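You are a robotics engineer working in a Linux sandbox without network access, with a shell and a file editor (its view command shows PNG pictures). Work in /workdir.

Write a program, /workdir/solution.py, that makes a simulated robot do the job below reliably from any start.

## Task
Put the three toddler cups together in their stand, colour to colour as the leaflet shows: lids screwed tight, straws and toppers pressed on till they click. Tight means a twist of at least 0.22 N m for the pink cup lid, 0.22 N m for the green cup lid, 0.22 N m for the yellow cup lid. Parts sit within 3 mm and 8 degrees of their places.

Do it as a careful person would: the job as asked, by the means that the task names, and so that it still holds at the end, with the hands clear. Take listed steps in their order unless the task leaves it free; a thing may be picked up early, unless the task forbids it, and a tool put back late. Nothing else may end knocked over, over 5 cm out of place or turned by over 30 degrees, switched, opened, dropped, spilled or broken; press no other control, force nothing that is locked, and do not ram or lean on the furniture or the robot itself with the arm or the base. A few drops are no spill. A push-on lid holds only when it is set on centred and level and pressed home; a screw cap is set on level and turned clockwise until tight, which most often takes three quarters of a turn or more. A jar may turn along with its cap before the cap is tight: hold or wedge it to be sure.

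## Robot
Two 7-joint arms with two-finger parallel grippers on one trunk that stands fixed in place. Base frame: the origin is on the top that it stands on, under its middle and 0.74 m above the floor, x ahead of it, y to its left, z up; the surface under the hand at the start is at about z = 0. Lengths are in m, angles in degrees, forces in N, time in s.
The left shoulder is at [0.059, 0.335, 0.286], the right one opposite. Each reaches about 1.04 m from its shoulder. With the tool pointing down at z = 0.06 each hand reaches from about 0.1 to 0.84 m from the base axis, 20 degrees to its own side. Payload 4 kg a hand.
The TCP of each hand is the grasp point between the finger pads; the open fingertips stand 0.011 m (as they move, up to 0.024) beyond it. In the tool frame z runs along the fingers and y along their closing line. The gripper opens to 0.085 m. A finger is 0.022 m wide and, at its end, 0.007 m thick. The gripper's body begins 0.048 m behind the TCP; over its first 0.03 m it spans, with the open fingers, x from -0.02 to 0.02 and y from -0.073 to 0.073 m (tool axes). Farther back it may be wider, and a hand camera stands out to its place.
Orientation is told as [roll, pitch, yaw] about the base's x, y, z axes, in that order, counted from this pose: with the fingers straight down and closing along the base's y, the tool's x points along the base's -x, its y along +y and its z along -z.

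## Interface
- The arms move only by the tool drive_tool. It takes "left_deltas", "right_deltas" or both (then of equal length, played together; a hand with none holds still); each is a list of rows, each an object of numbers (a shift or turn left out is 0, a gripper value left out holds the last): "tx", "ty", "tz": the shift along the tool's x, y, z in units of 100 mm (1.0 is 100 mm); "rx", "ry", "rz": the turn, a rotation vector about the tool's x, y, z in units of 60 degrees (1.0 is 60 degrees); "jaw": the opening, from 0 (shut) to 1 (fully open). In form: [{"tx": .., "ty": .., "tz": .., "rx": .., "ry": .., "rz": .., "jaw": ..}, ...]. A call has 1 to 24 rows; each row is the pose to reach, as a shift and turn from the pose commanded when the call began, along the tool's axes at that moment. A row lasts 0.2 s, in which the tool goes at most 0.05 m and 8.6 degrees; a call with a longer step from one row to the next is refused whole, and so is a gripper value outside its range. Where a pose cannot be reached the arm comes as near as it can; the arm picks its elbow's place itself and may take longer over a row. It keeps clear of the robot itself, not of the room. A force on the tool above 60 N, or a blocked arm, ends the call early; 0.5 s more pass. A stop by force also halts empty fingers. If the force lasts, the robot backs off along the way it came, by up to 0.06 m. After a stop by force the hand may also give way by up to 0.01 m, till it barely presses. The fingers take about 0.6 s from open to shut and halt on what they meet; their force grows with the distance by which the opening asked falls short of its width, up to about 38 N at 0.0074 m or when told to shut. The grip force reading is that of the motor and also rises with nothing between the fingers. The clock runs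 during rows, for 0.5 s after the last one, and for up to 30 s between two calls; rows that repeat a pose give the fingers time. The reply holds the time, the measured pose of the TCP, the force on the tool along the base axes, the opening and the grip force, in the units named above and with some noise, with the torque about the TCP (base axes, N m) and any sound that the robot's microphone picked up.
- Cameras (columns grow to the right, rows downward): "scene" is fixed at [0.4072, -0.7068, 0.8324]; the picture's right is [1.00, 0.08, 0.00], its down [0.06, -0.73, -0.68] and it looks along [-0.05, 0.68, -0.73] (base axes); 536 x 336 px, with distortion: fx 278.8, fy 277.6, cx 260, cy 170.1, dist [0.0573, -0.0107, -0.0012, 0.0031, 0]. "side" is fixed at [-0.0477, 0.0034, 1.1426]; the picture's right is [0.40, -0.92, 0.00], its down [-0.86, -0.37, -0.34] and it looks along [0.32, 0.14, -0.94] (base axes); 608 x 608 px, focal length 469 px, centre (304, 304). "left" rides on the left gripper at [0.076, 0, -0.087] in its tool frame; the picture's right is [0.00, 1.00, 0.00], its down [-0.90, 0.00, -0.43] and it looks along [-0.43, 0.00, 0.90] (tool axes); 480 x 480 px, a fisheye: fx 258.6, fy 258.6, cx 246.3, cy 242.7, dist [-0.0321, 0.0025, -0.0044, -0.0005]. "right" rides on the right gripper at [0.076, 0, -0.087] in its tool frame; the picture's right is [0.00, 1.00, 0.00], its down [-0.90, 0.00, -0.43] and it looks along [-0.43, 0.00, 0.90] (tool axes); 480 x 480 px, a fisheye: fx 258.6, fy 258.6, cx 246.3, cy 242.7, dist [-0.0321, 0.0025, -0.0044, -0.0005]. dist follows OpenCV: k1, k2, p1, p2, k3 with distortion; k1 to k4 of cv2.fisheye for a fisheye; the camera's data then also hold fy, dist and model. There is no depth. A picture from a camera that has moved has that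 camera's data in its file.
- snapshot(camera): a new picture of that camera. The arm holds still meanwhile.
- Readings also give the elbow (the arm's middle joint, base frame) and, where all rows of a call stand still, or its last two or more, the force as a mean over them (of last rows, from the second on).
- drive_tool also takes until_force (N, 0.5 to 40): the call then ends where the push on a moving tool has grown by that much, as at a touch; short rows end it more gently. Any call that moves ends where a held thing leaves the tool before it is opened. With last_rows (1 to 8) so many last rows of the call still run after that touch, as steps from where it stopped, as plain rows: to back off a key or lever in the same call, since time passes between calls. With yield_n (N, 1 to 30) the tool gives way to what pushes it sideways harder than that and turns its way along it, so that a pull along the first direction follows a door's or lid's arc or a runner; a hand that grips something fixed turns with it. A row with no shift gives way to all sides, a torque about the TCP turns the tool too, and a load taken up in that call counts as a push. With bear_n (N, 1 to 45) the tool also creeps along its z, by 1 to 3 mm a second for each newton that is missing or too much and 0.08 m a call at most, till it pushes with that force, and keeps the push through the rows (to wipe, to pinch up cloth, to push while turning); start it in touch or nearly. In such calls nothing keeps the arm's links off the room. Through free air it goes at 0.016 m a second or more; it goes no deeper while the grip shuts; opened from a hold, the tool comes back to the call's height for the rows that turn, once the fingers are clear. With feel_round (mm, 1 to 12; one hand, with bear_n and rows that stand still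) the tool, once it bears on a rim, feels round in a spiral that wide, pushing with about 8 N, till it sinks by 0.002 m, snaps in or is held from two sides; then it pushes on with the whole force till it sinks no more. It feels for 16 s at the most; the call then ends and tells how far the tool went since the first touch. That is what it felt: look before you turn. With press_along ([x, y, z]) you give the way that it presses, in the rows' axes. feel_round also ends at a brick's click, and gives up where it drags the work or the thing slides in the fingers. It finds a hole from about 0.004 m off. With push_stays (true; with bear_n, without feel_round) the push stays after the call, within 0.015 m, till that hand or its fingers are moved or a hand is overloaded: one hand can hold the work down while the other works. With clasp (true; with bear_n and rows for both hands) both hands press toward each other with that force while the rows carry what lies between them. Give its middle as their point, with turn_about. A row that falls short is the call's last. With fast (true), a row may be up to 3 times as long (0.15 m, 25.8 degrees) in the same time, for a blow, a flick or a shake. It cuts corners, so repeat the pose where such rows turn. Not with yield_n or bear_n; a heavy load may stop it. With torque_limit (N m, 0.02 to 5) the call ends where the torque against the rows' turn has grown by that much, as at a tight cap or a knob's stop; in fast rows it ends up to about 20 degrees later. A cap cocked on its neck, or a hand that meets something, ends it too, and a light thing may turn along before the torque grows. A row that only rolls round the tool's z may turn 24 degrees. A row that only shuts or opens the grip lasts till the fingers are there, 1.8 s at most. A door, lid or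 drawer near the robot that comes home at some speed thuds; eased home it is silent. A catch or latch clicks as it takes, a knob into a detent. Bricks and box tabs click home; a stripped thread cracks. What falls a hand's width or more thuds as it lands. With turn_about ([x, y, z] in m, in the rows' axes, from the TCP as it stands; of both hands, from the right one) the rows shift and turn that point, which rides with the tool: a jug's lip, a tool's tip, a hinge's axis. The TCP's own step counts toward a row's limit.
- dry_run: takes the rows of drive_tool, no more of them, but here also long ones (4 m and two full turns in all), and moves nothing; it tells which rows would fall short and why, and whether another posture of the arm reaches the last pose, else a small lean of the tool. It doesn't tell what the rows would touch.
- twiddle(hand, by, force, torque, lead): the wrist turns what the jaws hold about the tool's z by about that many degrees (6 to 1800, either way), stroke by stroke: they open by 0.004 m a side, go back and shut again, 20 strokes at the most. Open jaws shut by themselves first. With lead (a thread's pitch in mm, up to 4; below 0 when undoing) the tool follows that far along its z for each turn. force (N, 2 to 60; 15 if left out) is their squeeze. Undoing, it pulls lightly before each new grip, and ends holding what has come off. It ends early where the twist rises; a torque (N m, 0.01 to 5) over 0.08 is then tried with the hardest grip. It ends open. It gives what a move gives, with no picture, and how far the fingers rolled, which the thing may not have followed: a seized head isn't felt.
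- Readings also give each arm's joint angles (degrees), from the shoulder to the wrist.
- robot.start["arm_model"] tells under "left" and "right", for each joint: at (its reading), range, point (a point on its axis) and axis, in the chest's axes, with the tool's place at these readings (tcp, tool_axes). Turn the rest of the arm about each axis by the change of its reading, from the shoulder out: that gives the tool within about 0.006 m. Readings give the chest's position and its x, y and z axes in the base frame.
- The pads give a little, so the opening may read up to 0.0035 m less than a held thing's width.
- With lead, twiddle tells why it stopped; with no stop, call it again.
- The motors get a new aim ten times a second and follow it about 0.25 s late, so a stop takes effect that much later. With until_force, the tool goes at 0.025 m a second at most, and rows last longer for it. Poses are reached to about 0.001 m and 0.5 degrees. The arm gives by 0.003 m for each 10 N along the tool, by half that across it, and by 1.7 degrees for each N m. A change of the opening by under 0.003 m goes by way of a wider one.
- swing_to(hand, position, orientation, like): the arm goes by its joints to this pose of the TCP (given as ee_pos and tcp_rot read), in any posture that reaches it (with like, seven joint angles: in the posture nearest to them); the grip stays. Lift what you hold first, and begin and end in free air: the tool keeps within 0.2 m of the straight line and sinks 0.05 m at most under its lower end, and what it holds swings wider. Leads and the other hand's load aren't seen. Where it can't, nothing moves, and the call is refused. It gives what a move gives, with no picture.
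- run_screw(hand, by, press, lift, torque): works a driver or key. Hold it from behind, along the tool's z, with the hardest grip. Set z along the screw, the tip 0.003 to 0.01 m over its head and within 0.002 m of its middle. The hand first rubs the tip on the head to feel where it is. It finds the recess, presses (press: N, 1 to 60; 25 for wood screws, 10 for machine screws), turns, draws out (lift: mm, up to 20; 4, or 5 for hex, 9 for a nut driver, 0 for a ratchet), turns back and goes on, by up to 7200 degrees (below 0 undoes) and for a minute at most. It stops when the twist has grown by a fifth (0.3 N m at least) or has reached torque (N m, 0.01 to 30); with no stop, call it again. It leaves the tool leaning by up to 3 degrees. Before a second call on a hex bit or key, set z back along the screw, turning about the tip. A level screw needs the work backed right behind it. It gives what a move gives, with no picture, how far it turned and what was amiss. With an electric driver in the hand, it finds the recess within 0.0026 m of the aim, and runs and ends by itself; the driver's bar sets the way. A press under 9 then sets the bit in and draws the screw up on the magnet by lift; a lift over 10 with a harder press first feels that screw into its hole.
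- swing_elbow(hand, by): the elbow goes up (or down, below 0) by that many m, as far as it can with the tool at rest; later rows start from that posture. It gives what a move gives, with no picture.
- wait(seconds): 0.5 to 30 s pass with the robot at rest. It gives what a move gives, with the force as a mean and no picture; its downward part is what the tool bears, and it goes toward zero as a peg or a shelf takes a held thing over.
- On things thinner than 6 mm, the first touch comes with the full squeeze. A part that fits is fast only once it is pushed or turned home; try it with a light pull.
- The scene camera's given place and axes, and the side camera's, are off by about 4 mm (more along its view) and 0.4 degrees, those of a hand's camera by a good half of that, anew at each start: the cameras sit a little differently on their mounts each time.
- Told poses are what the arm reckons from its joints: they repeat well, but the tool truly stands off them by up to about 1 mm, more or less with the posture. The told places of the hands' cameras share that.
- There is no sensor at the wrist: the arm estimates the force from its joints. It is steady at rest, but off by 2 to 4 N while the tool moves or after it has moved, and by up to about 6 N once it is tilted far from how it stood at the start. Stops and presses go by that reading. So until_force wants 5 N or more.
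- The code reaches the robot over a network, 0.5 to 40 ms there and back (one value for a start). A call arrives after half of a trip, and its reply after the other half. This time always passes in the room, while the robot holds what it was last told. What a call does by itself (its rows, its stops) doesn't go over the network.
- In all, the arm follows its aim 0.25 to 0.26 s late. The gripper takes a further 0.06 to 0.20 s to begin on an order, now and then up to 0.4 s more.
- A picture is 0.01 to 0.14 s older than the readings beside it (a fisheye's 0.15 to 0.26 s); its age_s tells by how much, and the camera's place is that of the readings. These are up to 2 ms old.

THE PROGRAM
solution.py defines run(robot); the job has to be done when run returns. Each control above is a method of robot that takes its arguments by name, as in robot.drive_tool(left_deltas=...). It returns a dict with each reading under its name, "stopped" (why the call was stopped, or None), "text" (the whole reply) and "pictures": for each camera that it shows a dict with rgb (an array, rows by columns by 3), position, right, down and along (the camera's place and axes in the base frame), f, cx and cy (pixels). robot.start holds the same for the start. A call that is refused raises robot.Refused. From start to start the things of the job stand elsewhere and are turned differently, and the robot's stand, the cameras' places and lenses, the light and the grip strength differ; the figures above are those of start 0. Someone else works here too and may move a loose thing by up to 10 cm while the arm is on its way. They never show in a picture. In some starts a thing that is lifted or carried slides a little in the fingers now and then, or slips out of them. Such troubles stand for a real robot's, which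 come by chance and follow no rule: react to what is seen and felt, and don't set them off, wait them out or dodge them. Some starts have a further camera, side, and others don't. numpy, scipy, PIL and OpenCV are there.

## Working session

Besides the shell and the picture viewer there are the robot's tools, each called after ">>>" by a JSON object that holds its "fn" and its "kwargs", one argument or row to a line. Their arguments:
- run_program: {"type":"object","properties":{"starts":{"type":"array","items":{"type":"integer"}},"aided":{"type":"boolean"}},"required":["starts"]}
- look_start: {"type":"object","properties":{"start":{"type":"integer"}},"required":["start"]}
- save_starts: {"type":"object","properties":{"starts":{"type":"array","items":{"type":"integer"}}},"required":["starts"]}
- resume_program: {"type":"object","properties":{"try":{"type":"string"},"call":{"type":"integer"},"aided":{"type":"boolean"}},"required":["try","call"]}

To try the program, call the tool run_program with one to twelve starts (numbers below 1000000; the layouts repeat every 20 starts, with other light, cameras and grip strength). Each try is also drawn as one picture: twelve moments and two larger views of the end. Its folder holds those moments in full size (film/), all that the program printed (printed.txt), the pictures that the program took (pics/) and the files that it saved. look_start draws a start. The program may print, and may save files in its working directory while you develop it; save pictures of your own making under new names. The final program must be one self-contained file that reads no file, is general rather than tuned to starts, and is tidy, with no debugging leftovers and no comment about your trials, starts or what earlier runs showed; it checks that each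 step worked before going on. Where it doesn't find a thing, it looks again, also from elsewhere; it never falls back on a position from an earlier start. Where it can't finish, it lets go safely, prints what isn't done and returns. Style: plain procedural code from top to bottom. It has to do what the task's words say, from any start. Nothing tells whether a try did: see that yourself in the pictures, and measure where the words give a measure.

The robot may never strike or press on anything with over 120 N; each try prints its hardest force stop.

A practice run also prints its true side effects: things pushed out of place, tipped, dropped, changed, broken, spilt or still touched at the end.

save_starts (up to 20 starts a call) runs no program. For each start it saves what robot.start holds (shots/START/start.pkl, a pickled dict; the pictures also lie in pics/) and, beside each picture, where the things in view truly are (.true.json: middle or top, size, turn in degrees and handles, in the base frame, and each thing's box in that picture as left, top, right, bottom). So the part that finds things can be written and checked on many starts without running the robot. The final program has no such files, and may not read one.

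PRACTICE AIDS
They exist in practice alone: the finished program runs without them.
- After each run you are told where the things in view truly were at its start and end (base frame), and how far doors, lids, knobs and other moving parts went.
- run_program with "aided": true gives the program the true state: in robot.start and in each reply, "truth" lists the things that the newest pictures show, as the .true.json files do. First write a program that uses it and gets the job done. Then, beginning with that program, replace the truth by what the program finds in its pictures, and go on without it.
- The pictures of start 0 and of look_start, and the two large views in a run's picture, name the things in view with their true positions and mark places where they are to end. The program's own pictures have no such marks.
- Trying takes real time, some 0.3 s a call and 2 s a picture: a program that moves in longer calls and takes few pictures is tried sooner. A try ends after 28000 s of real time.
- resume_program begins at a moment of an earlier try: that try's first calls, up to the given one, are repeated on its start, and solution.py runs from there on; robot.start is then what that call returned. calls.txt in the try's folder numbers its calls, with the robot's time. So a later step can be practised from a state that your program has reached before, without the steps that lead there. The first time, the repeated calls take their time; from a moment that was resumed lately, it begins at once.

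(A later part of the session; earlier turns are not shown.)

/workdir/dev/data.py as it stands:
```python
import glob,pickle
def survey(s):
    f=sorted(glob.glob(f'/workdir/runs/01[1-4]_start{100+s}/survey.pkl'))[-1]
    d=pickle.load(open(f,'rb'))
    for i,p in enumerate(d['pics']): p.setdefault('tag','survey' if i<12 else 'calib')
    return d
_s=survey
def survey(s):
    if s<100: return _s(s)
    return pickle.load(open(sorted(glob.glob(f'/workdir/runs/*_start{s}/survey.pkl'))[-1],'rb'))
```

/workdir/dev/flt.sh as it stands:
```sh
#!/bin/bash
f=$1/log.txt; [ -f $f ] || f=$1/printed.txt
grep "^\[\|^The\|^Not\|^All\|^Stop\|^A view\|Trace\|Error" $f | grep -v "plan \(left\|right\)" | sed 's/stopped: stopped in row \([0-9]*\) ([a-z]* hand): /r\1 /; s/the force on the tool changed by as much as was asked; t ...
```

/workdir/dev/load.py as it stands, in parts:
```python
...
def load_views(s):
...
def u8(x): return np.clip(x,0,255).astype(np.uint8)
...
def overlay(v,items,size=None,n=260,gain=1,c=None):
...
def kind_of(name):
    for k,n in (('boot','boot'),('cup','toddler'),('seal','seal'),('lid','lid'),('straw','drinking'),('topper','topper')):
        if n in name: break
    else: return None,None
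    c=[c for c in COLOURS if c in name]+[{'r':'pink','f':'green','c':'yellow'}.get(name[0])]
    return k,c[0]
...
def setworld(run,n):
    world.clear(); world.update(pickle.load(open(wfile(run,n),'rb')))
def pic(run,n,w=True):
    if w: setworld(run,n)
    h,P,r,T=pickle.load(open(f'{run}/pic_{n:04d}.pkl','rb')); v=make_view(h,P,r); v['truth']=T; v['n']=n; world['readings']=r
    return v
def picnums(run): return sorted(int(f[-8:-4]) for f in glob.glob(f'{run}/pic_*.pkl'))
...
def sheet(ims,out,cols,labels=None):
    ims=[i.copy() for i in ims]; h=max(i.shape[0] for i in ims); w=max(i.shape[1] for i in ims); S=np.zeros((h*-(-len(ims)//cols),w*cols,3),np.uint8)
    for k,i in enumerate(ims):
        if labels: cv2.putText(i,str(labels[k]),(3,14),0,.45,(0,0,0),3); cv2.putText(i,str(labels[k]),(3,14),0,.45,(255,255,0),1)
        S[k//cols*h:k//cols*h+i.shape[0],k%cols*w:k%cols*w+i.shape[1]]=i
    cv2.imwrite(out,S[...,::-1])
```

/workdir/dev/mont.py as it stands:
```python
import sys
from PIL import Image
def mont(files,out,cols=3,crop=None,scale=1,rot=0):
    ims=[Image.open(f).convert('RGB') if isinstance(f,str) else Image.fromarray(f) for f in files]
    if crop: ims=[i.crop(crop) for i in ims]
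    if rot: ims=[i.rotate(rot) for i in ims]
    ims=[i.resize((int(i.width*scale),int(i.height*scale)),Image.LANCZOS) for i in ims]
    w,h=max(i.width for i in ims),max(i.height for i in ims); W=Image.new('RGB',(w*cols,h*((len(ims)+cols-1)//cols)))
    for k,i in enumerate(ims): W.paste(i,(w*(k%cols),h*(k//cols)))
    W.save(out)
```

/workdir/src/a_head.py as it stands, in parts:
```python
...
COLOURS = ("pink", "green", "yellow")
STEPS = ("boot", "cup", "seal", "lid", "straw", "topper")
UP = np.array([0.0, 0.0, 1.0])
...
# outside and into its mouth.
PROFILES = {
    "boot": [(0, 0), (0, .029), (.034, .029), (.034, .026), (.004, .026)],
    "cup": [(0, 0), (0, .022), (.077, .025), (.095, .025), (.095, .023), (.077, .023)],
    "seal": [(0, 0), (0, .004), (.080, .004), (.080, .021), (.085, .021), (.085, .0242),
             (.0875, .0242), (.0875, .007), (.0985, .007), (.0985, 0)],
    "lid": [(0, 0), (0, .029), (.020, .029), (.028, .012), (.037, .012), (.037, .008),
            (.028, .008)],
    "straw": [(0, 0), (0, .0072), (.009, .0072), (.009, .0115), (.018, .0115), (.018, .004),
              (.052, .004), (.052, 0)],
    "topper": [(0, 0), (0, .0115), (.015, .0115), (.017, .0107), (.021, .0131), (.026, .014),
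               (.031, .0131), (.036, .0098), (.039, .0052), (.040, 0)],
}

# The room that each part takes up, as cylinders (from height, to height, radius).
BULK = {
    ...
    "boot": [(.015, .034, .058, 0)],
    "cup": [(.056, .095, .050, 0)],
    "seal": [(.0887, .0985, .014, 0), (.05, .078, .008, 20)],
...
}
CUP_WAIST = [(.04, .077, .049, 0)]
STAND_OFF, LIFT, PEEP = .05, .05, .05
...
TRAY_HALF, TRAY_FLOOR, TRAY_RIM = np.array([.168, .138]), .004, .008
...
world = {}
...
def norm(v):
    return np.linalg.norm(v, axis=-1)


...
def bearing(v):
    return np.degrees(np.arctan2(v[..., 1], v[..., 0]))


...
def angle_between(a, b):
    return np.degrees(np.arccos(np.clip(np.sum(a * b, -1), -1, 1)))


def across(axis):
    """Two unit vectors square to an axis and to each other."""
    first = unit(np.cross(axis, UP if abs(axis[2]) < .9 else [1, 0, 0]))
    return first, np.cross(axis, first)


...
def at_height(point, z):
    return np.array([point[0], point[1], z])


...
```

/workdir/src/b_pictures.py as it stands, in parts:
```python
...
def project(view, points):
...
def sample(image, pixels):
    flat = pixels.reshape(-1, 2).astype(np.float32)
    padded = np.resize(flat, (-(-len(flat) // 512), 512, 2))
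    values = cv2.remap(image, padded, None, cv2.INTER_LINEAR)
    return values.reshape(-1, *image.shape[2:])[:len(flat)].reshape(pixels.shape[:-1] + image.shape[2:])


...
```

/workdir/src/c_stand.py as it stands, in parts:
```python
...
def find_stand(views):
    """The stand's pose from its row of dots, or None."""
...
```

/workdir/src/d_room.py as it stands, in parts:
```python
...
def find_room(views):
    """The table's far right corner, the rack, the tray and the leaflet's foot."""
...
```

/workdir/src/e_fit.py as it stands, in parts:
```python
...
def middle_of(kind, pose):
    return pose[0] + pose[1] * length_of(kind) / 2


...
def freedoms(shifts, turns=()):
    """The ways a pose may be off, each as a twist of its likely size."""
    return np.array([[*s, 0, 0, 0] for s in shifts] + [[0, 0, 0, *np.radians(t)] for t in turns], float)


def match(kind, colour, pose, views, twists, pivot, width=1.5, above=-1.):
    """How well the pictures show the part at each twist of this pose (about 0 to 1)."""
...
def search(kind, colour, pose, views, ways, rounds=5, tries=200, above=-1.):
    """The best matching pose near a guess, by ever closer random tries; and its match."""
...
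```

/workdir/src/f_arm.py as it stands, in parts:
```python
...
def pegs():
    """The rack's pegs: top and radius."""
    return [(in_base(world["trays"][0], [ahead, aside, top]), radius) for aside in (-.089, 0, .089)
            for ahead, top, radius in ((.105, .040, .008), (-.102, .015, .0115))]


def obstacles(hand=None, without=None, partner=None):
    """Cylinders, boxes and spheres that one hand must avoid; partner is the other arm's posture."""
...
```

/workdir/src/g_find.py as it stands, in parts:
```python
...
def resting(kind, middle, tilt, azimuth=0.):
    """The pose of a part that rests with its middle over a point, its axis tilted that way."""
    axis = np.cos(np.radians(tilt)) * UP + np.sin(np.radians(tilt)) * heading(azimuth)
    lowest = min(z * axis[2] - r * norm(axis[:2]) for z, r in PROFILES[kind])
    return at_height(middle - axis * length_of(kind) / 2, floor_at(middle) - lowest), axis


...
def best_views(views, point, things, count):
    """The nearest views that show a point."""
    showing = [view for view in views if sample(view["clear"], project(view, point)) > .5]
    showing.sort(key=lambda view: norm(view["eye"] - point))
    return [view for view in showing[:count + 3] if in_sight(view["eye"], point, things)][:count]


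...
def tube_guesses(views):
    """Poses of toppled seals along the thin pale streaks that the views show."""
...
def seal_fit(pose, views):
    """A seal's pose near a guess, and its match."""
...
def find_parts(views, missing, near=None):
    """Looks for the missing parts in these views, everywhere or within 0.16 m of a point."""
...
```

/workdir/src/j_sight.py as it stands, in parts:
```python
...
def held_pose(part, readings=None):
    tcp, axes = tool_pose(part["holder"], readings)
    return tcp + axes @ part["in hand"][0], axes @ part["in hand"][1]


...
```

View /workdir/v/a.png

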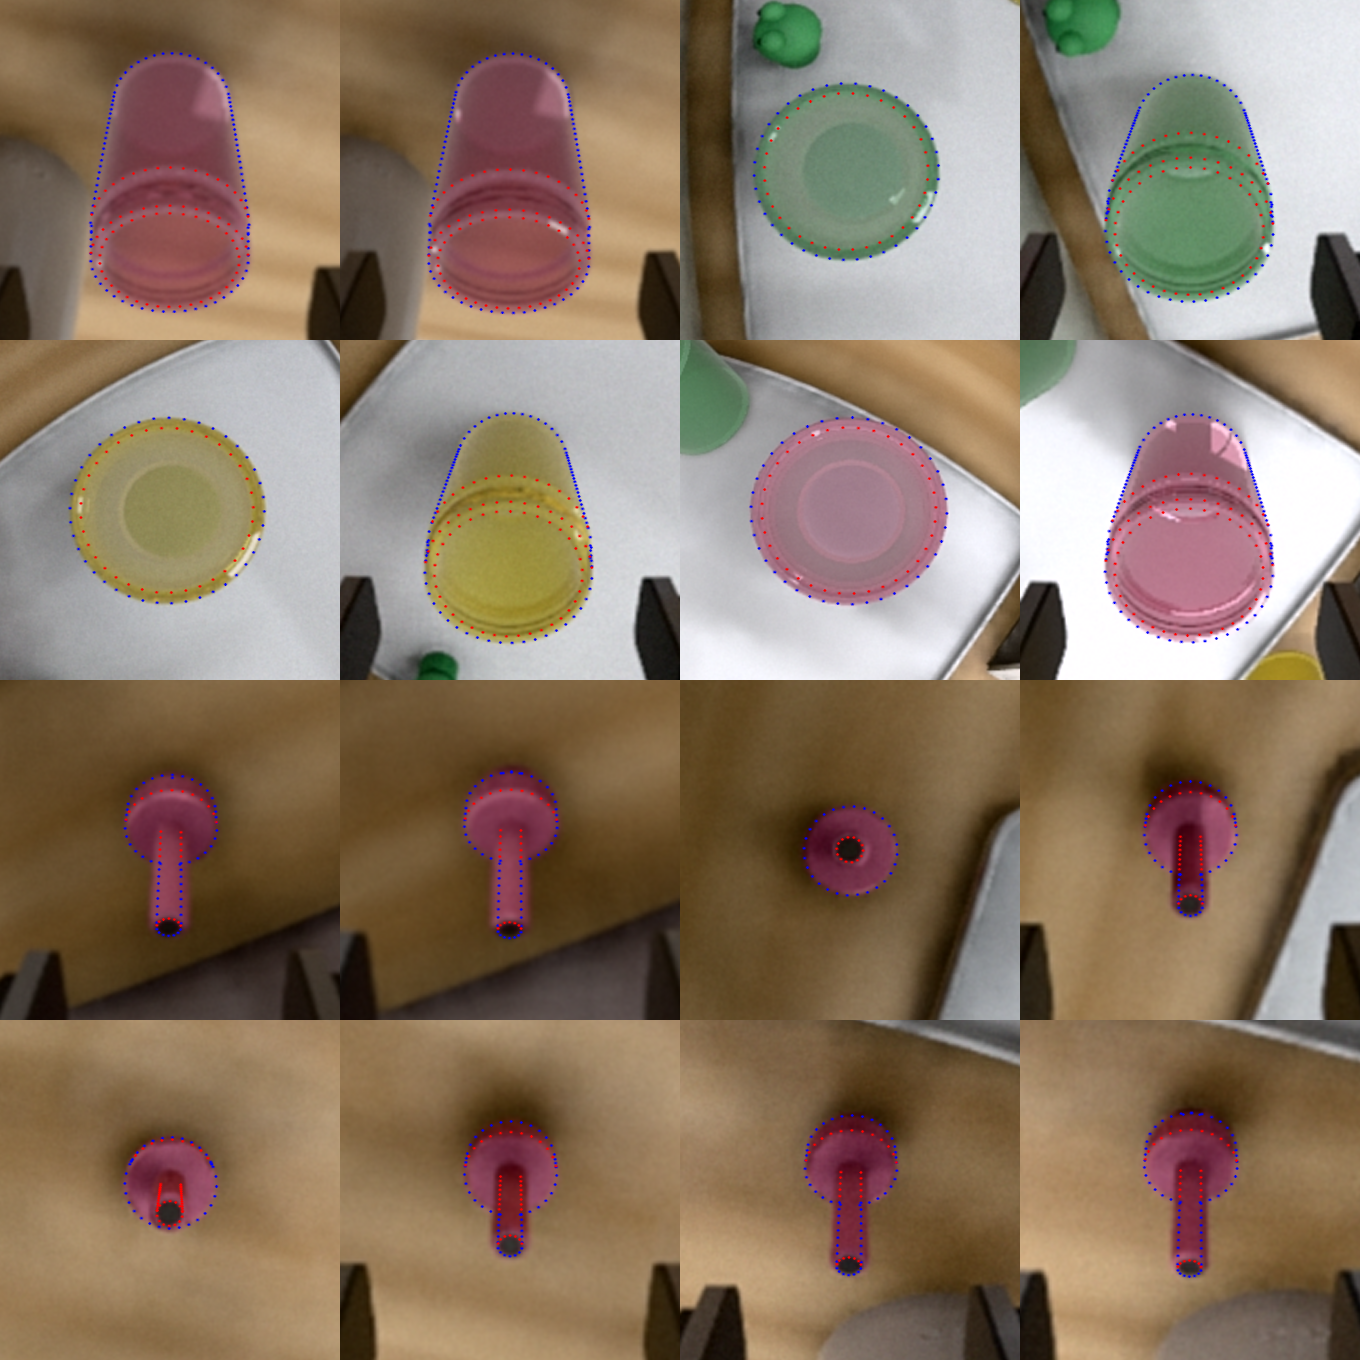

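```bash
cd /workdir && python3 - <<'EOF'
import re
s=open('src/a_head.py').read()
a=s.index('PROFILES = {'); b=s.index('# The room that each')
s=s[:a]+'''PROFILES = {
    "boot": [(0, 0), (0, .0289), (.0336, .0289), (.0336, .0265), (.004, .0265)],
    "cup": [(0, 0), (0, .026), (.0785, .026), (.080, .0243), (.094, .0243), (.094, .0215), (.078, .0215)],
    "seal": [(0, 0), (0, .004), (.080, .004), (.080, .021), (.085, .021), (.085, .0242),
             (.0875, .0242), (.0875, .007), (.0985, .007), (.0985, 0)],
    "lid": [(0, 0), (0, .0289), (.0183, .0289), (.028, .0122), (.036, .0122), (.036, .0077), (.028, .0077)],
    "straw": [(0, 0), (0, .0072), (.0095, .0072), (.0095, .0115), (.017, .0115), (.018, .004),
              (.0517, .004), (.0517, .0025), (.045, .0025)],
    "topper": [(0, 0), (0, .0115), (.015, .0115), (.017, .0107), (.021, .0131), (.026, .014),
               (.031, .0131), (.036, .0098), (.039, .0052), (.040, 0)],
}

'''+s[b:]
s=s.replace('"cup": [(.056, .095, .050, 0)]','"cup": [(.056, .095, .052, 0)]').replace('CUP_WAIST = [(.04, .077, .049, 0)]','CUP_WAIST = [(.04, .077, .052, 0)]')
open('src/a_head.py','w').write(s)
EOF
dev/flt.sh runs/016_start0 150 | awk '/FIT pink topper try 1/{p=1} p' | head -12
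cat > dev/w1.py <<'EOF'
exec(open('dev/load.py').read())
run='runs/016_start0'; ims=[];L=[]
for n in (1002,1005,1041,1044):
    v=pic(run,n); p=[p for p in world['parts'] if p['holder']][0]; ims.append(overlay(v,[('straw',held_pose(p))],size=.13,n=340)); L.append(n)
N=[n for n in picnums(run) if n>1000]
print(N)
for n in (1018,1356,1388,1420):
    v=pic(run,n); ims.append(overlay(v,[('straw',(np.array([.332,.249,.129]),UP),.01)],size=.11,n=340)); L.append(n)
for n in (1018,1341,1356,1360):
    v=pic(run,n); ims.append(cv2.resize(u8(v['rgb']),(340,340))); L.append(n)
sheet(ims,'v/a.png',4,L)
EOF
python3 dev/w1.py
```

```text
[1235 1812s] === FIT pink topper try 1 (array([0.4638, 0.586 , 0.024 ]), array([0., 0., 1.]))
[1240 1823s] measure 1 score 0.74 [0.4641 0.5862 0.024 ] err [ 0.1  1.2 -8. ] tilt 0.0/0
[1244 1828s] measure 2 score 0.61 [0.464  0.5861 0.024 ] err [ 0.   1.1 -8. ] tilt 0.0/0
[1255 1839s] gripped left 0.0271 37.7 F [-0.2, -0.8, 1.4]
[1259 1845s] in hand score 0.85 w 0.0271  [0. 0. 0.] 0.0 err [-0.9  0.6 -7.9] tilt 0.1/0
[1259 1845s] seated pink straw False score 0.25 [0.3309 0.2489 0.129 ] off ring [5.5 3.3] err [-1.1 -0.1 -0. ] tilt 0.0/0
The pink cup's topper: its seat isn't where it was
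[1263 1850s] in hand score 0.82 w 0.0271  [0. 0. 0.] 0.0 err [-0.3  0.6 -8.9] tilt 0.1/0
[1268 1858s] === FIT pink topper try 2 (array([0.2002, 0.1199, 0.0204]), array([0.0012, 0.0012, 1.    ]))
[1273 1869s] measure 1 score 0.90 [0.1998 0.1198 0.02  ] err [-1.2 -0.2 -8. ] tilt 0.0/0
[1277 1873s] measure 2 score 0.72 [0.1998 0.1198 0.02  ] err [-1.2 -0.2 -8. ] tilt 0.0/0
[1288 1884s] gripped right 0.0271 37.9 F [-0.5, 0.8, -1.8]Traceback (most recent call last):
  File "/workdir/dev/w1.py", line 4, in <module>
    v=pic(run,n); p=[p for p in world['parts'] if p['holder']][0]; ims.append(overlay(v,[('straw',held_pose(p))],size=.13,n=340)); L.append(n)
  File "<string>", line 76, in pic
FileNotFoundError: [Errno 2] No such file or directory: 'runs/016_start0/pic_1044.pkl'
```

View /workdir/v/a.png

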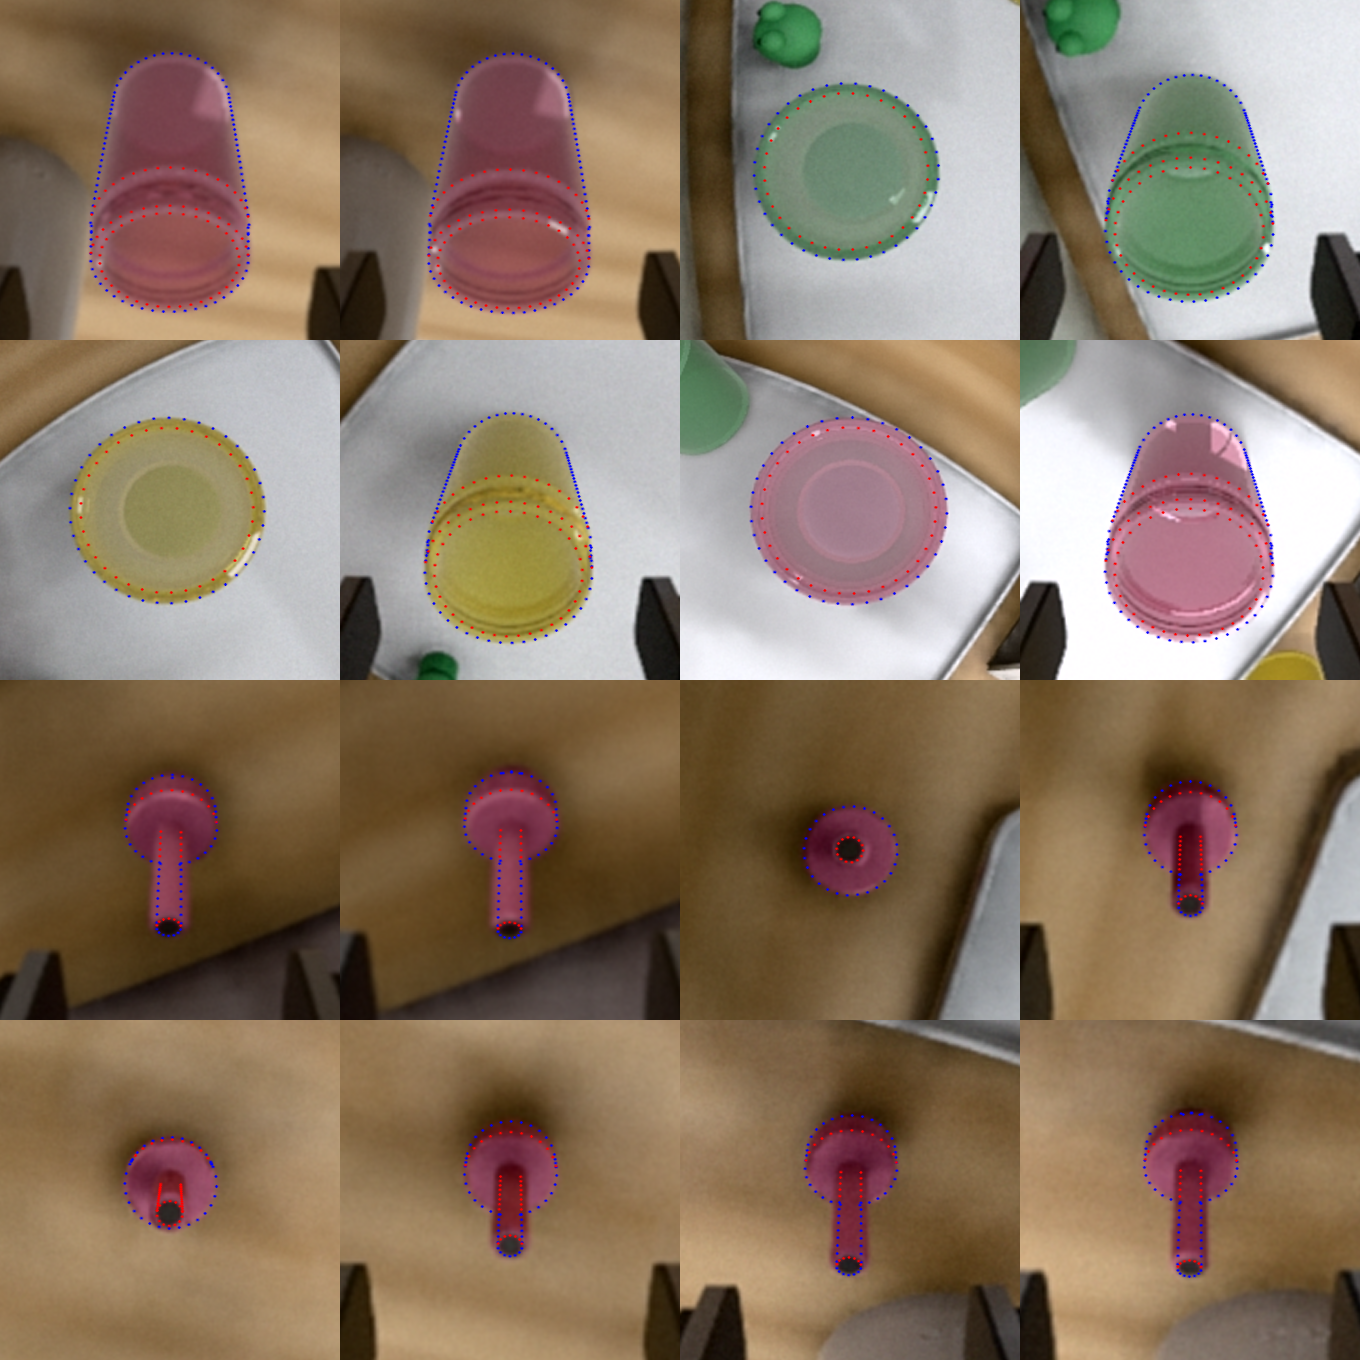

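```bash
cd /workdir && sed -i 's/1041,1044/1041,1045/' dev/w1.py && ls runs/016_start0 | grep pic_104; python3 dev/w1.py
```

```text
pic_1041.pkl
pic_1045.pkl
[1002, 1005, 1018, 1022, 1025, 1041, 1045, 1050, 1058, 1061, 1077, 1081, 1086, 1094, 1097, 1113, 1117, 1122, 1130, 1133, 1149, 1153, 1158, 1166, 1169, 1185, 1189, 1194, 1202, 1205, 1221, 1225, 1230, 1240, 1244, 1259, 1263, 1273, 1277, 1292, 1296, 1305, 1309, 1324, 1328, 1337, 1341, 1356, 1360, 1369, 1373, 1388, 1392, 1401, 1405, 1420, 1424]
```

View /workdir/v/a.png

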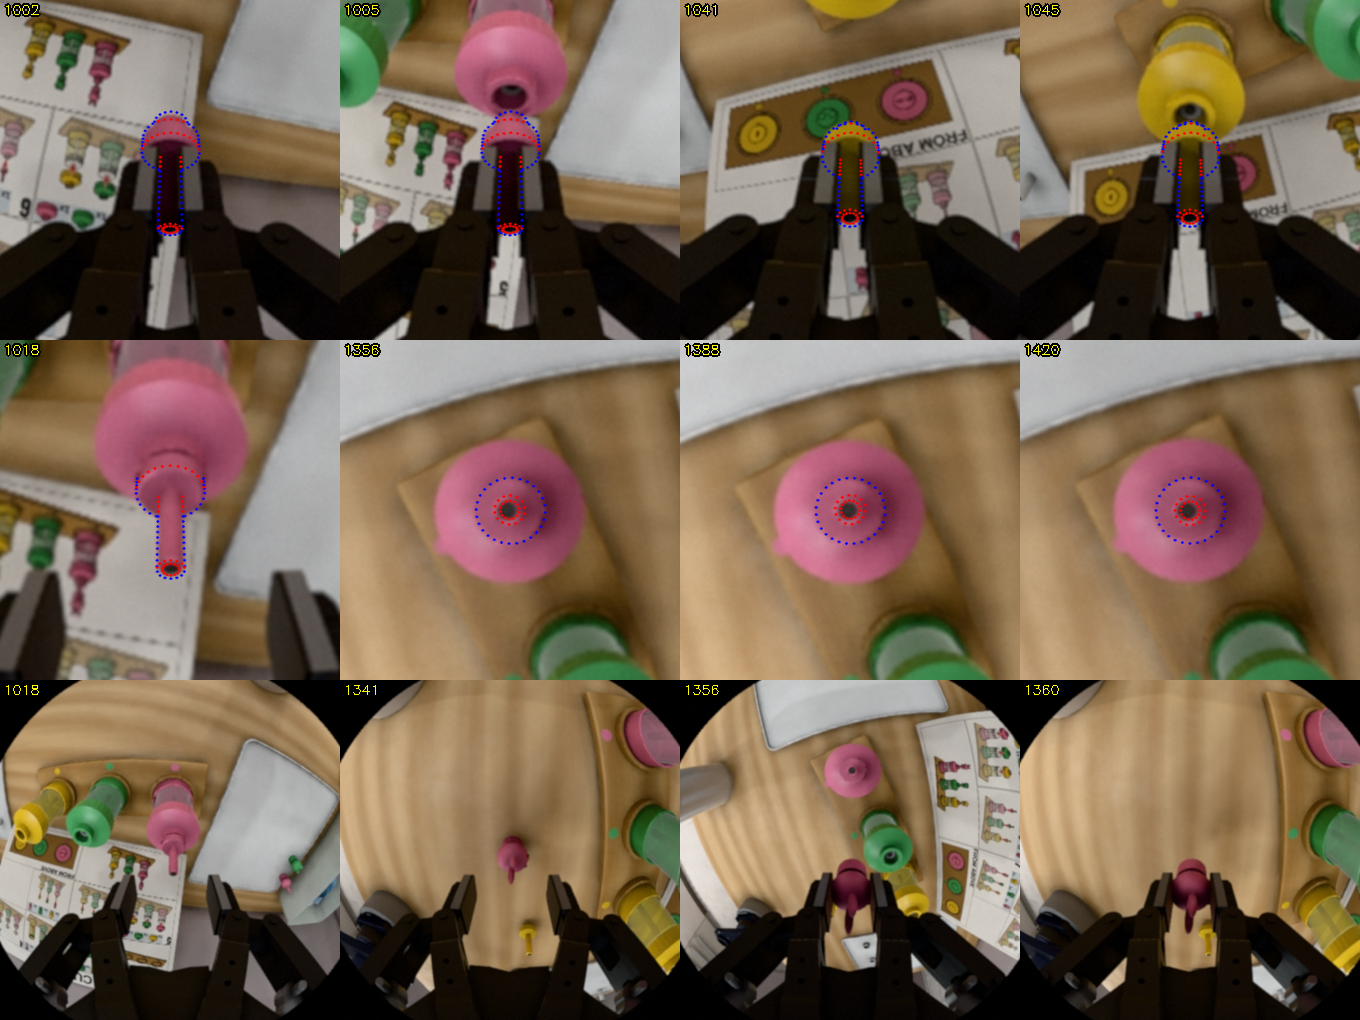

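```bash
cd /workdir && grep -v "plan NONE" runs/016_start2/printed.txt | awk '/FIT pink seal try 1/{p=1} p' | cut -c1-170 | head -42; ls runs/016_start2/world_05*; dev/flt.sh runs/016_start4 150 | awk '/FIT pink cup try 1/{p=1} p' | head -8
```

```text
[511 804s] === FIT pink seal try 1 (array([ 0.4229, -0.5792,  0.0134]), array([-0.9604, -0.1363,  0.2431]))
[511 804s] plan right cost 144 lean -60 w 0.014 open 0.032/0.032 cpu 1.7
[516 814s] measure 1 score 0.77 [ 0.4228 -0.5781  0.0128] err [-0.2 -0.1 -2.2] tilt 76.4/76
[516 814s] plan right cost 118 lean -60 w 0.014 open 0.032/0.032 cpu 0.8
[519 818s] measure 2 score 0.74 [ 0.423  -0.5778  0.0149] err [-0.   0.2 -0.1] tilt 76.5/76
[519 818s] plan right cost 118 lean -60 w 0.014 open 0.032/0.032 cpu 0.9
[530 830s] gripped right 0.0136 44.3 F [-0.9, -1.0, 0.8]
[535 844s] in hand score 0.78 w 0.0136  [0. 0. 0.] 0.0 err [ 0.  -0.1 -1.3] tilt 0.3/0
[535 844s] seated pink cup True score 0.88 [0.3228 0.0142 0.018 ] off ring [-0.8 -3.2] err [-0.2 -0.8 -0.5] tilt 0.0/0
[538 846s] in hand score 0.76 w 0.0136  [0. 0. 0.] 0.0 err [-0.1  0.1 -1.3] tilt 0.3/0
[538 846s] seated pink cup True score 0.85 [0.3233 0.0134 0.018 ] off ring [-0.3 -4.1] err [ 0.3 -1.6 -0.5] tilt 0.0/0
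[546 859s]   cmd drive_tool right {'until_force': 7} stopped: stopped in row 14 (right hand): the force on the tool changed by as much as was asked; the commanded pose no
[546 859s] insert True foot [0.3235 0.0144 0.0287] F [0.3, -0.3, 1.4]
[551 864s] seated pink seal True score 0.70 [0.3233 0.0139 0.029 ] off ring [-0.3 -3.5] err [ 0.3 -0.1 -0.8] tilt 0.0/0
[551 864s] === FIT green seal try 1 (array([ 0.1418, -0.1456,  0.0133]), array([-0.5505, -0.8005,  0.2372]))
[551 864s] plan left cost 199 lean 60 w 0.014 open 0.032/0.032 cpu 2.5
The green cup's seal: there is no clear way for the arm
[553 871s] === FIT yellow seal try 1 (array([ 0.5937, -0.6782,  0.0163]), array([ 0.3959, -0.9075,  0.1403]))
[553 871s] --- RELAY yellow seal
The yellow cup's seal: there is no way to take hold of it
[553 871s] === FIT green seal try 2 (array([ 0.1418, -0.1456,  0.0133]), array([-0.5505, -0.8005,  0.2372]))
[553 871s] plan left cost 199 lean 60 w 0.014 open 0.032/0.032 cpu 2.4
The green cup's seal: there is no clear way for the arm
[553 871s] === FIT yellow seal try 2 (array([ 0.5937, -0.6782,  0.0163]), array([ 0.3959, -0.9075,  0.1403]))
[553 871s] --- RELAY yellow seal
The yellow cup's seal: there is no way to take hold of it
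[553 871s] === FIT green seal try 3 (array([ 0.1418, -0.1456,  0.0133]), array([-0.5505, -0.8005,  0.2372]))
[553 871s] plan left cost 199 lean 60 w 0.014 open 0.032/0.032 cpu 2.4
The green cup's seal: there is no clear way for the arm
[553 871s] === FIT yellow seal try 3 (array([ 0.5937, -0.6782,  0.0163]), array([ 0.3959, -0.9075,  0.1403]))
[553 871s] --- RELAY yellow seal
The yellow cup's seal: there is no way to take hold of it
[553 871s] === FIT green seal try 4 (array([ 0.1418, -0.1456,  0.0133]), array([-0.5505, -0.8005,  0.2372]))
[553 871s] plan left cost 199 lean 60 w 0.014 open 0.032/0.032 cpu 2.5
The green cup's seal: there is no clear way for the arm
[553 871s] === FIT yellow seal try 4 (array([ 0.5937, -0.6782,  0.0163]), array([ 0.3959, -0.9075,  0.1403]))
[553 871s] --- RELAY yellow seal
The yellow cup's seal: there is no way to take hold of it
[553 871s] === FIT green seal try 5 (array([ 0.1418, -0.1456,  0.0133]), array([-0.5505, -0.8005,  0.2372]))
[553 871s] plan left cost 199 lean 60 w 0.014 open 0.032/0.032 cpu 2.6
The green cup's seal: there is no clear way for the arm
[553 871s] === FIT yellow seal try 5 (array([ 0.5937, -0.6782,  0.0163]), array([ 0.3959, -0.9075,  0.1403]))
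runs/016_start2/world_0511_fit.pkl
runs/016_start2/world_0531_put.pkl
runs/016_start2/world_0551_fit.pkl
runs/016_start2/world_0553_fit.pkl
runs/016_start2/world_0571_put.pkl
runs/016_start2/world_0591_screw.pkl
[177 300s] === FIT pink cup try 1 (array([0.5742, 0.4229, 0.0475]), array([0., 0., 1.]))
[182 309s] measure 1 score 0.78 [0.5706 0.4258 0.0475] err [-4.4  2.8 -0.5] tilt 0.0/0
[186 313s] measure 2 score 0.71 [0.5727 0.4242 0.0475] err [-2.3  1.2 -0.5] tilt 0.0/0
[196 324s] gripped left 0.0514 35.5 F [-0.2, -0.8, -2.6]
The pink cup's cup: there is no clear way for the arm
[201 332s] in hand score 0.64 w 0.0514 CHANGED [ 1.3 -0.  -0.8] 2.7 err [-2.1  5.   0.3] tilt 2.7/0
[203 337s]    left {'until_force': 5} r7 TOUCH [] pos [0.3808, 0.4384, 0.0845] F [1.2, 1.1, -0.1] 
[205 340s] === FIT green cup try 1 (array([0.4758, 0.3677, 0.0515]), array([0., 0., 1.]))
```

```bash
cd /workdir && grep -n -i "snap\|pop\|frog" runs/010_start28/printed.txt | cut -c1-220 | head -20; cat > dev/w1.py <<'EOF'
exec(open('dev/load.py').read())
run='runs/016_start2'; ims=[];L=[]
N=[n for n in picnums(run) if n<62]; print(N); setworld(run,62); print(world['corner'],world['trays'],world['leaflet'])
V=[pic(run,n) for n in N]
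c=np.array([.403,-.376,.019])
for v in V:
    if v['hand']=='right' and sample(v['clear'],project(v,c))>.5: ims.append(overlay(v,[('seal',resting('seal',c,76,-169))],size=.2,n=400)); L.append(v['n'])
sheet(ims[:6],'v/a.png',3,L)
EOF
python3 dev/w1.py
```

```text
10:  z 0.1740 [0.3172, 0.1555, 0.1763] [-1.8 -1.   3.6] ['heard: snap']
22:grip frog
32:  z 0.1980 [0.3167, 0.1552, 0.1976] [ 0.1 -0.6  0.1] ['heard: snap']
38:  z 0.1860 [0.3182, 0.1535, 0.196] [-2.9 -0.4 22.7] ['heard: pop']
41:   TRUE frog topper [0.318, 0.152, 0.188] -58.0 1 [0.166, 0.209]
43:   TRUE frog topper [0.318, 0.153, 0.189] -58.0 0 [0.168, 0.211]
53:    swing(h,p-R[:,2]*0.05+[0,0,0.33-z],R); move(h,p,R,jaw=1); snap(h,name); move(h,p-R[:,2]*0.05+[0,0,0.33-z],R)
[5, 8, 11, 14, 17, 20, 25, 28, 31, 34, 37, 40, 44, 47, 50, 54, 57, 60]
[ 0.601 -0.609] [array([ 0.307, -0.416,  0.   ]), array([0.315, 0.313, 0.   ])] [ 0.4   -0.049]
```

View /workdir/v/a.png

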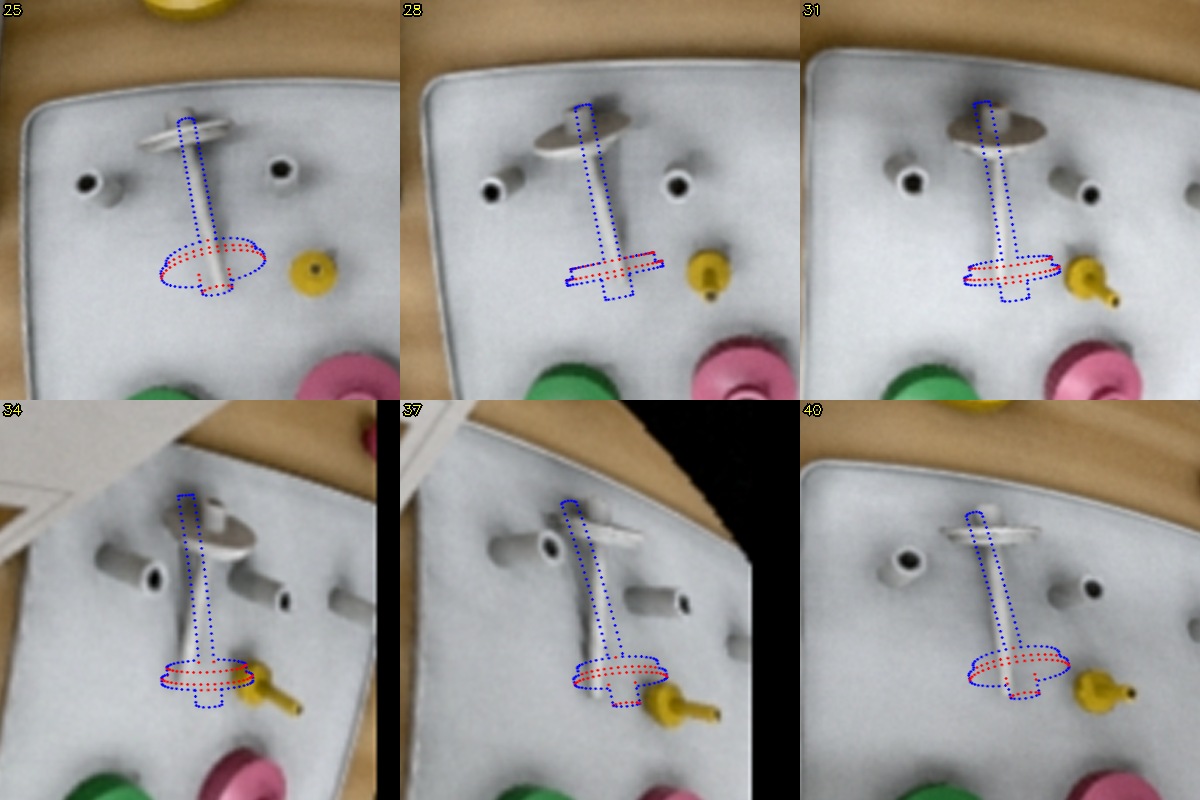

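```bash
cd /workdir && cat >> dev/load.py <<'EOF'
def survey_of(name):
    """views, truth"""
    if isinstance(name,int):
        d,V=load_views(name); V=[v for v in V if v['tag']=='survey']; world['stand']=find_stand(V); find_room(V); T=d['truth']
    else:
        first=int(re.search(r'world_(\d+)',sorted(glob.glob(name+'/world_*'))[0]).group(1))
        N=[n for n in picnums(name) if n<=first]; V=[pic(name,n) for n in N]; T={}
        for v in V:
            for t in v['truth'] or []: T[t['name'],round(t['centre'][0],2),round(t['centre'][1],2)]=t
        T=list(T.values()); V=V[:12]
    world['parts']=[dict(kind=k,colour=c,pose=None,seated=False,holder=None) for k in STEPS for c in COLOURS]
    return V,T
EOF
cat > dev/w4.py <<'EOF'
exec(open('dev/load.py').read())
V,T=survey_of('runs/016_start2'); find_parts(V,[p for p in world['parts'] if p['kind']!='seal']); things=obstacles()
T=[t for t in T if 'seal' in t['name']]; print([t['centre'] for t in T])
for k,g in enumerate(tube_guesses(V)):
    pose,s=seal_fit(g,best_views(V,middle_of('seal',g),things,3))
    d=lambda p:min(norm((middle_of('seal',p)-t['centre'])[:2]) for t in T)
    if d(g)<.06 or s>.25: print(k,middle_of('seal',g),bearing(g[1]).round(),f'{d(g):.3f} -> {d(pose):.3f} {s:.2f}',bearing(pose[1]).round())
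EOF
python3 dev/w4.py
```

```text
[[0.141, -0.146, 0.015], [0.403, -0.376, 0.019], [0.423, -0.578, 0.015]]
0 [ 0.419  -0.577   0.0158] -174.0 0.004 -> 0.000 0.60 -172.0
1 [ 0.4389 -0.5749  0.0158] 6.0 0.016 -> 0.025 0.40 15.0
2 [ 0.135  -0.155   0.0158] -126.0 0.011 -> 0.001 0.50 -125.0
3 [ 0.1468 -0.1388  0.0158] 54.0 0.009 -> 0.039 0.15 50.0
4 [ 0.441  -0.571   0.0158] 24.0 0.019 -> 0.025 0.39 17.0
5 [ 0.4227 -0.5791  0.0158] -156.0 0.001 -> 0.002 0.55 -171.0
6 [ 0.157  -0.127   0.0158] 48.0 0.025 -> 0.036 0.16 48.0
7 [ 0.1436 -0.1419  0.0158] -132.0 0.005 -> 0.001 0.50 -125.0
8 [ 0.571  -0.627   0.0158] 114.0 0.156 -> 0.175 0.36 110.0
9 [ 0.5791 -0.6453  0.0158] -66.0 0.170 -> 0.197 0.49 -67.0
10 [ 0.413  -0.373   0.0198] 12.0 0.010 -> 0.001 0.48 11.0
11 [ 0.3934 -0.3772  0.0198] -168.0 0.010 -> 0.041 0.24 -175.0
18 [ 0.383  -0.587   0.0158] -174.0 0.041 -> 0.001 0.63 -172.0
19 [ 0.4029 -0.5849  0.0158] 6.0 0.021 -> 0.019 0.35 11.0
22 [ 0.393  -0.609   0.0158] -78.0 0.043 -> 0.037 0.13 -71.0
23 [ 0.3888 -0.5894  0.0158] 102.0 0.036 -> 0.046 0.18 105.0
24 [ 0.557  -0.621   0.0158] 138.0 0.141 -> 0.157 0.31 143.0
28 [ 0.385  -0.567   0.0158] 96.0 0.040 -> 0.044 0.17 102.0
29 [ 0.3871 -0.5869  0.0158] -84.0 0.037 -> 0.043 0.04 -81.0
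32 [ 0.427  -0.347   0.0198] 90.0 0.038 -> 0.050 0.23 89.0
33 [ 0.427  -0.367   0.0198] -90.0 0.026 -> 0.042 0.18 -88.0
34 [ 0.427  -0.391   0.0198] -90.0 0.028 -> 0.029 0.16 -95.0
35 [ 0.427  -0.371   0.0198] 90.0 0.025 -> 0.047 0.23 88.0
36 [ 0.585  -0.655   0.0158] -54.0 0.179 -> 0.188 0.32 -61.0
37 [ 0.5732 -0.6388  0.0158] 126.0 0.162 -> 0.193 0.29 119.0
47 [ 0.397  -0.629   0.0158] 90.0 0.057 -> 0.030 0.25 82.0
```

```bash
cd /workdir && cat > dev/w4.py <<'EOF'
exec(open('dev/load.py').read())
names=list(range(20))+sorted(glob.glob('runs/016_start*'))
for name in names[int(sys.argv[1])::2]:
    V,T=survey_of(name); find_parts(V,[p for p in world['parts'] if p['kind']!='seal']); things=obstacles()
    out=[]
    for p in world['parts']:
        if p['kind']=='seal': continue
        if p['pose'] is None: out.append(p['colour']+p['kind']+':MISSING'); continue
        m=middle_of(p['kind'],p['pose']); e=min([norm((m-t['centre'])[:2])*1000 for t in T if kind_of(t['name'])==(p['kind'],p['colour'])],default=-1)
        if e>2.5 or p['pose'][1][2]<.99 or p['score']<.6: out.append(f"{p['colour'][0]}{p['kind']}:{p['score']:.2f}/{e:.0f}t{angle_between(p['pose'][1],UP):.0f}")
    T=[t for t in T if 'seal' in t['name']]; R=[]
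    for k,g in enumerate(tube_guesses(V)+[(at_height(top, TRAY_FLOOR), UP) for top, _ in pegs()]):
        pose,s=seal_fit(g,best_views(V,middle_of('seal',g),things,3)); m=middle_of('seal',pose)
        s6=match('seal',None,pose,best_views(V,m,things,6),np.zeros((1,6)),m)[0] if s>.2 else 0
        if s>.2: s7=search('seal',None,pose,best_views(V,m,things,6),freedoms(np.eye(3)*.001,[UP,across(pose[1])[0]]),3,100)[1]
        d=[norm((m-t['centre'])[:2]) for t in T]
        if s>.2: R.append((s,s6,s7,min(d),int(np.argmin(d)),m,pose))
    best=[max([r for r in R if r[4]==i and r[3]<.006],key=lambda r:r[0],default=(0,0,0)) for i in range(len(T))]
    F=[r for r in R if r[3]>.05 and r[5][1]>world['corner'][1]]; fl=[max([r[i] for r in F],default=0) for i in range(3)]
    print(str(name)[-7:],' '.join(out),'| true',np.round([min(b[i] for b in best) for i in range(3)],2),'false',np.round(fl,2),len(T),f"edge {min(t['centre'][1] for t in T)-world['corner'][1]:.3f}",flush=True)
EOF
export OMP_NUM_THREADS=1 OPENBLAS_NUM_THREADS=1; python3 dev/w4.py 0 > v/o1.txt 2>&1 & python3 dev/w4.py 1 > v/o2.txt 2>&1; wait; cat v/o1.txt v/o2.txt
```

```text
0 plid:0.89/6t0 glid:0.90/5t0 ylid:0.60/-1t0 pstraw:0.77/6t0 gstraw:0.75/6t0 ptopper:0.59/2t0 | true [0 0 0] false [0.4  0.33 0.34] 3 edge 0.069
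2 pboot:0.80/3t0 gcup:0.85/3t0 ptopper:0.79/4t0 gtopper:0.80/3t0 | true [0.49 0.46 0.47] false [0.31 0.25 0.27] 3 edge 0.031
4 yboot:0.85/3t0 | true [0.51 0.46 0.48] false [0.31 0.3  0.3 ] 3 edge 0.169
6 pboot:0.82/4t0 gboot:0.87/4t0 yboot:0.90/4t0 gcup:0.78/4t0 ycup:0.89/3t0 plid:0.80/5t0 glid:0.88/3t0 pstraw:0.65/3t0 gstraw:0.46/8t105 ptopper:0.73/4t0 gtopper:0.88/3t0 | true [0.44 0.38 0.4 ] false [0.36 0.28 0.28] 3 edge 0.259
8 gcup:0.88/3t0 plid:0.80/5t0 glid:0.80/4t0 pstraw:0.58/0t0 ytopper:0.57/-1t0 | true [0.36 0.29 0.29] false [0.27 0.2  0.2 ] 3 edge 0.189
10 gboot:0.86/3t0 ycup:0.83/3t0 plid:0.87/3t0 pstraw:0.72/4t0 gstraw:0.68/3t0 ptopper:0.64/3t0 ytopper:0.58/-1t0 | true [0.49 0.45 0.46] false [0.42 0.25 0.25] 3 edge 0.109
12 plid:0.81/3t0 glid:0.82/3t0 pstraw:0.76/3t0 gstraw:0.73/4t0 | true [0.44 0.43 0.45] false [0.38 0.28 0.28] 3 edge 0.059
14 pboot:0.88/3t0 gcup:0.87/3t0 plid:0.88/4t0 glid:0.71/4t0 gstraw:0.67/4t96 ystraw:0.57/-1t0 ptopper:0.65/3t0 gtopper:0.83/3t0 | true [0.36 0.32 0.32] false [0.36 0.24 0.25] 3 edge 0.034
16 plid:0.68/3t0 glid:0.73/4t0 pstraw:0.68/6t0 gstraw:0.69/6t0 ptopper:0.60/1t0 gtopper:0.83/3t0 | true [0.47 0.45 0.49] false [0.39 0.32 0.34] 3 edge 0.026
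18 pboot:0.87/5t0 gboot:0.88/5t0 yboot:0.87/6t0 pcup:0.83/4t0 gcup:0.88/5t0 ycup:0.71/5t0 plid:0.84/3t0 glid:0.87/3t0 pstraw:0.70/3t0 gstraw:0.67/3t0 ptopper:0.64/5t0 gtopper:0.91/5t0 | true [0.53 0.5  0.52] false [0.3 0.3 0.3] 3 edge 0.065
_start0  | true [0.54 0.48 0.48] false [0.4  0.32 0.33] 3 edge 0.065
_start4  | true [0.52 0.5  0.51] false [0.31 0.29 0.29] 3 edge 0.169
1 plid:0.88/3t0 glid:0.87/3t0 pstraw:0.71/5t0 gstraw:0.77/3t0 | true [0.5  0.51 0.52] false [0.33 0.25 0.26] 3 edge 0.137
3 plid:0.84/3t0 | true [0.44 0.39 0.39] false [0.21 0.15 0.15] 3 edge 0.141
5 pboot:0.80/3t0 yboot:0.66/4t0 gcup:0.89/3t0 plid:0.70/5t0 glid:0.66/5t0 pstraw:0.66/3t0 gstraw:0.75/4t0 ystraw:0.57/-1t0 ptopper:0.66/3t0 gtopper:0.57/6t0 ytopper:0.50/-1t0 | true [0.47 0.45 0.45] false [0.24 0.24 0.25] 3 edge 0.028
7 ptopper:0.76/3t0 gtopper:0.88/3t0 | true [0.44 0.41 0.42] false [0.29 0.29 0.29] 3 edge 0.077
9 pboot:0.85/5t0 gboot:0.82/6t0 yboot:0.95/5t0 pcup:0.87/4t0 gcup:0.75/3t0 ycup:0.85/5t0 plid:0.85/5t0 glid:0.92/4t0 pstraw:0.61/4t0 gstraw:0.49/1t0 ptopper:0.71/6t0 gtopper:0.74/5t0 | true [0 0 0] false [0.34 0.39 0.4 ] 3 edge 0.144
11 pboot:0.87/3t0 yboot:0.81/3t0 glid:0.89/3t0 | true [0.49 0.46 0.49] false [0.35 0.23 0.26] 3 edge 0.056
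13  | true [0.51 0.42 0.44] false [0.25 0.23 0.23] 3 edge 0.094
15 plid:0.86/4t0 glid:0.79/3t0 pstraw:0.69/3t0 gstraw:0.71/5t0 | true [0 0 0] false [0.38 0.37 0.37] 3 edge 0.025
17 plid:0.76/4t0 glid:0.77/3t0 pstraw:0.70/3t105 gstraw:0.72/3t0 gtopper:0.87/3t0 | true [0.45 0.37 0.39] false [0.23 0.21 0.21] 3 edge 0.073
19 pboot:0.84/3t0 gboot:0.88/3t0 yboot:0.95/4t0 pcup:0.88/4t0 gcup:0.90/3t0 ycup:0.84/4t0 plid:0.83/3t0 glid:0.82/3t0 pstraw:0.67/3t0 gstraw:0.77/3t0 | true [0.47 0.39 0.39] false [0.3  0.21 0.21] 3 edge 0.051
_start2  | true [0.46 0.46 0.46] false [0.24 0.22 0.23] 3 edge 0.031
_start7  | true [0.43 0.43 0.44] false [0.36 0.26 0.27] 3 edge 0.077
```

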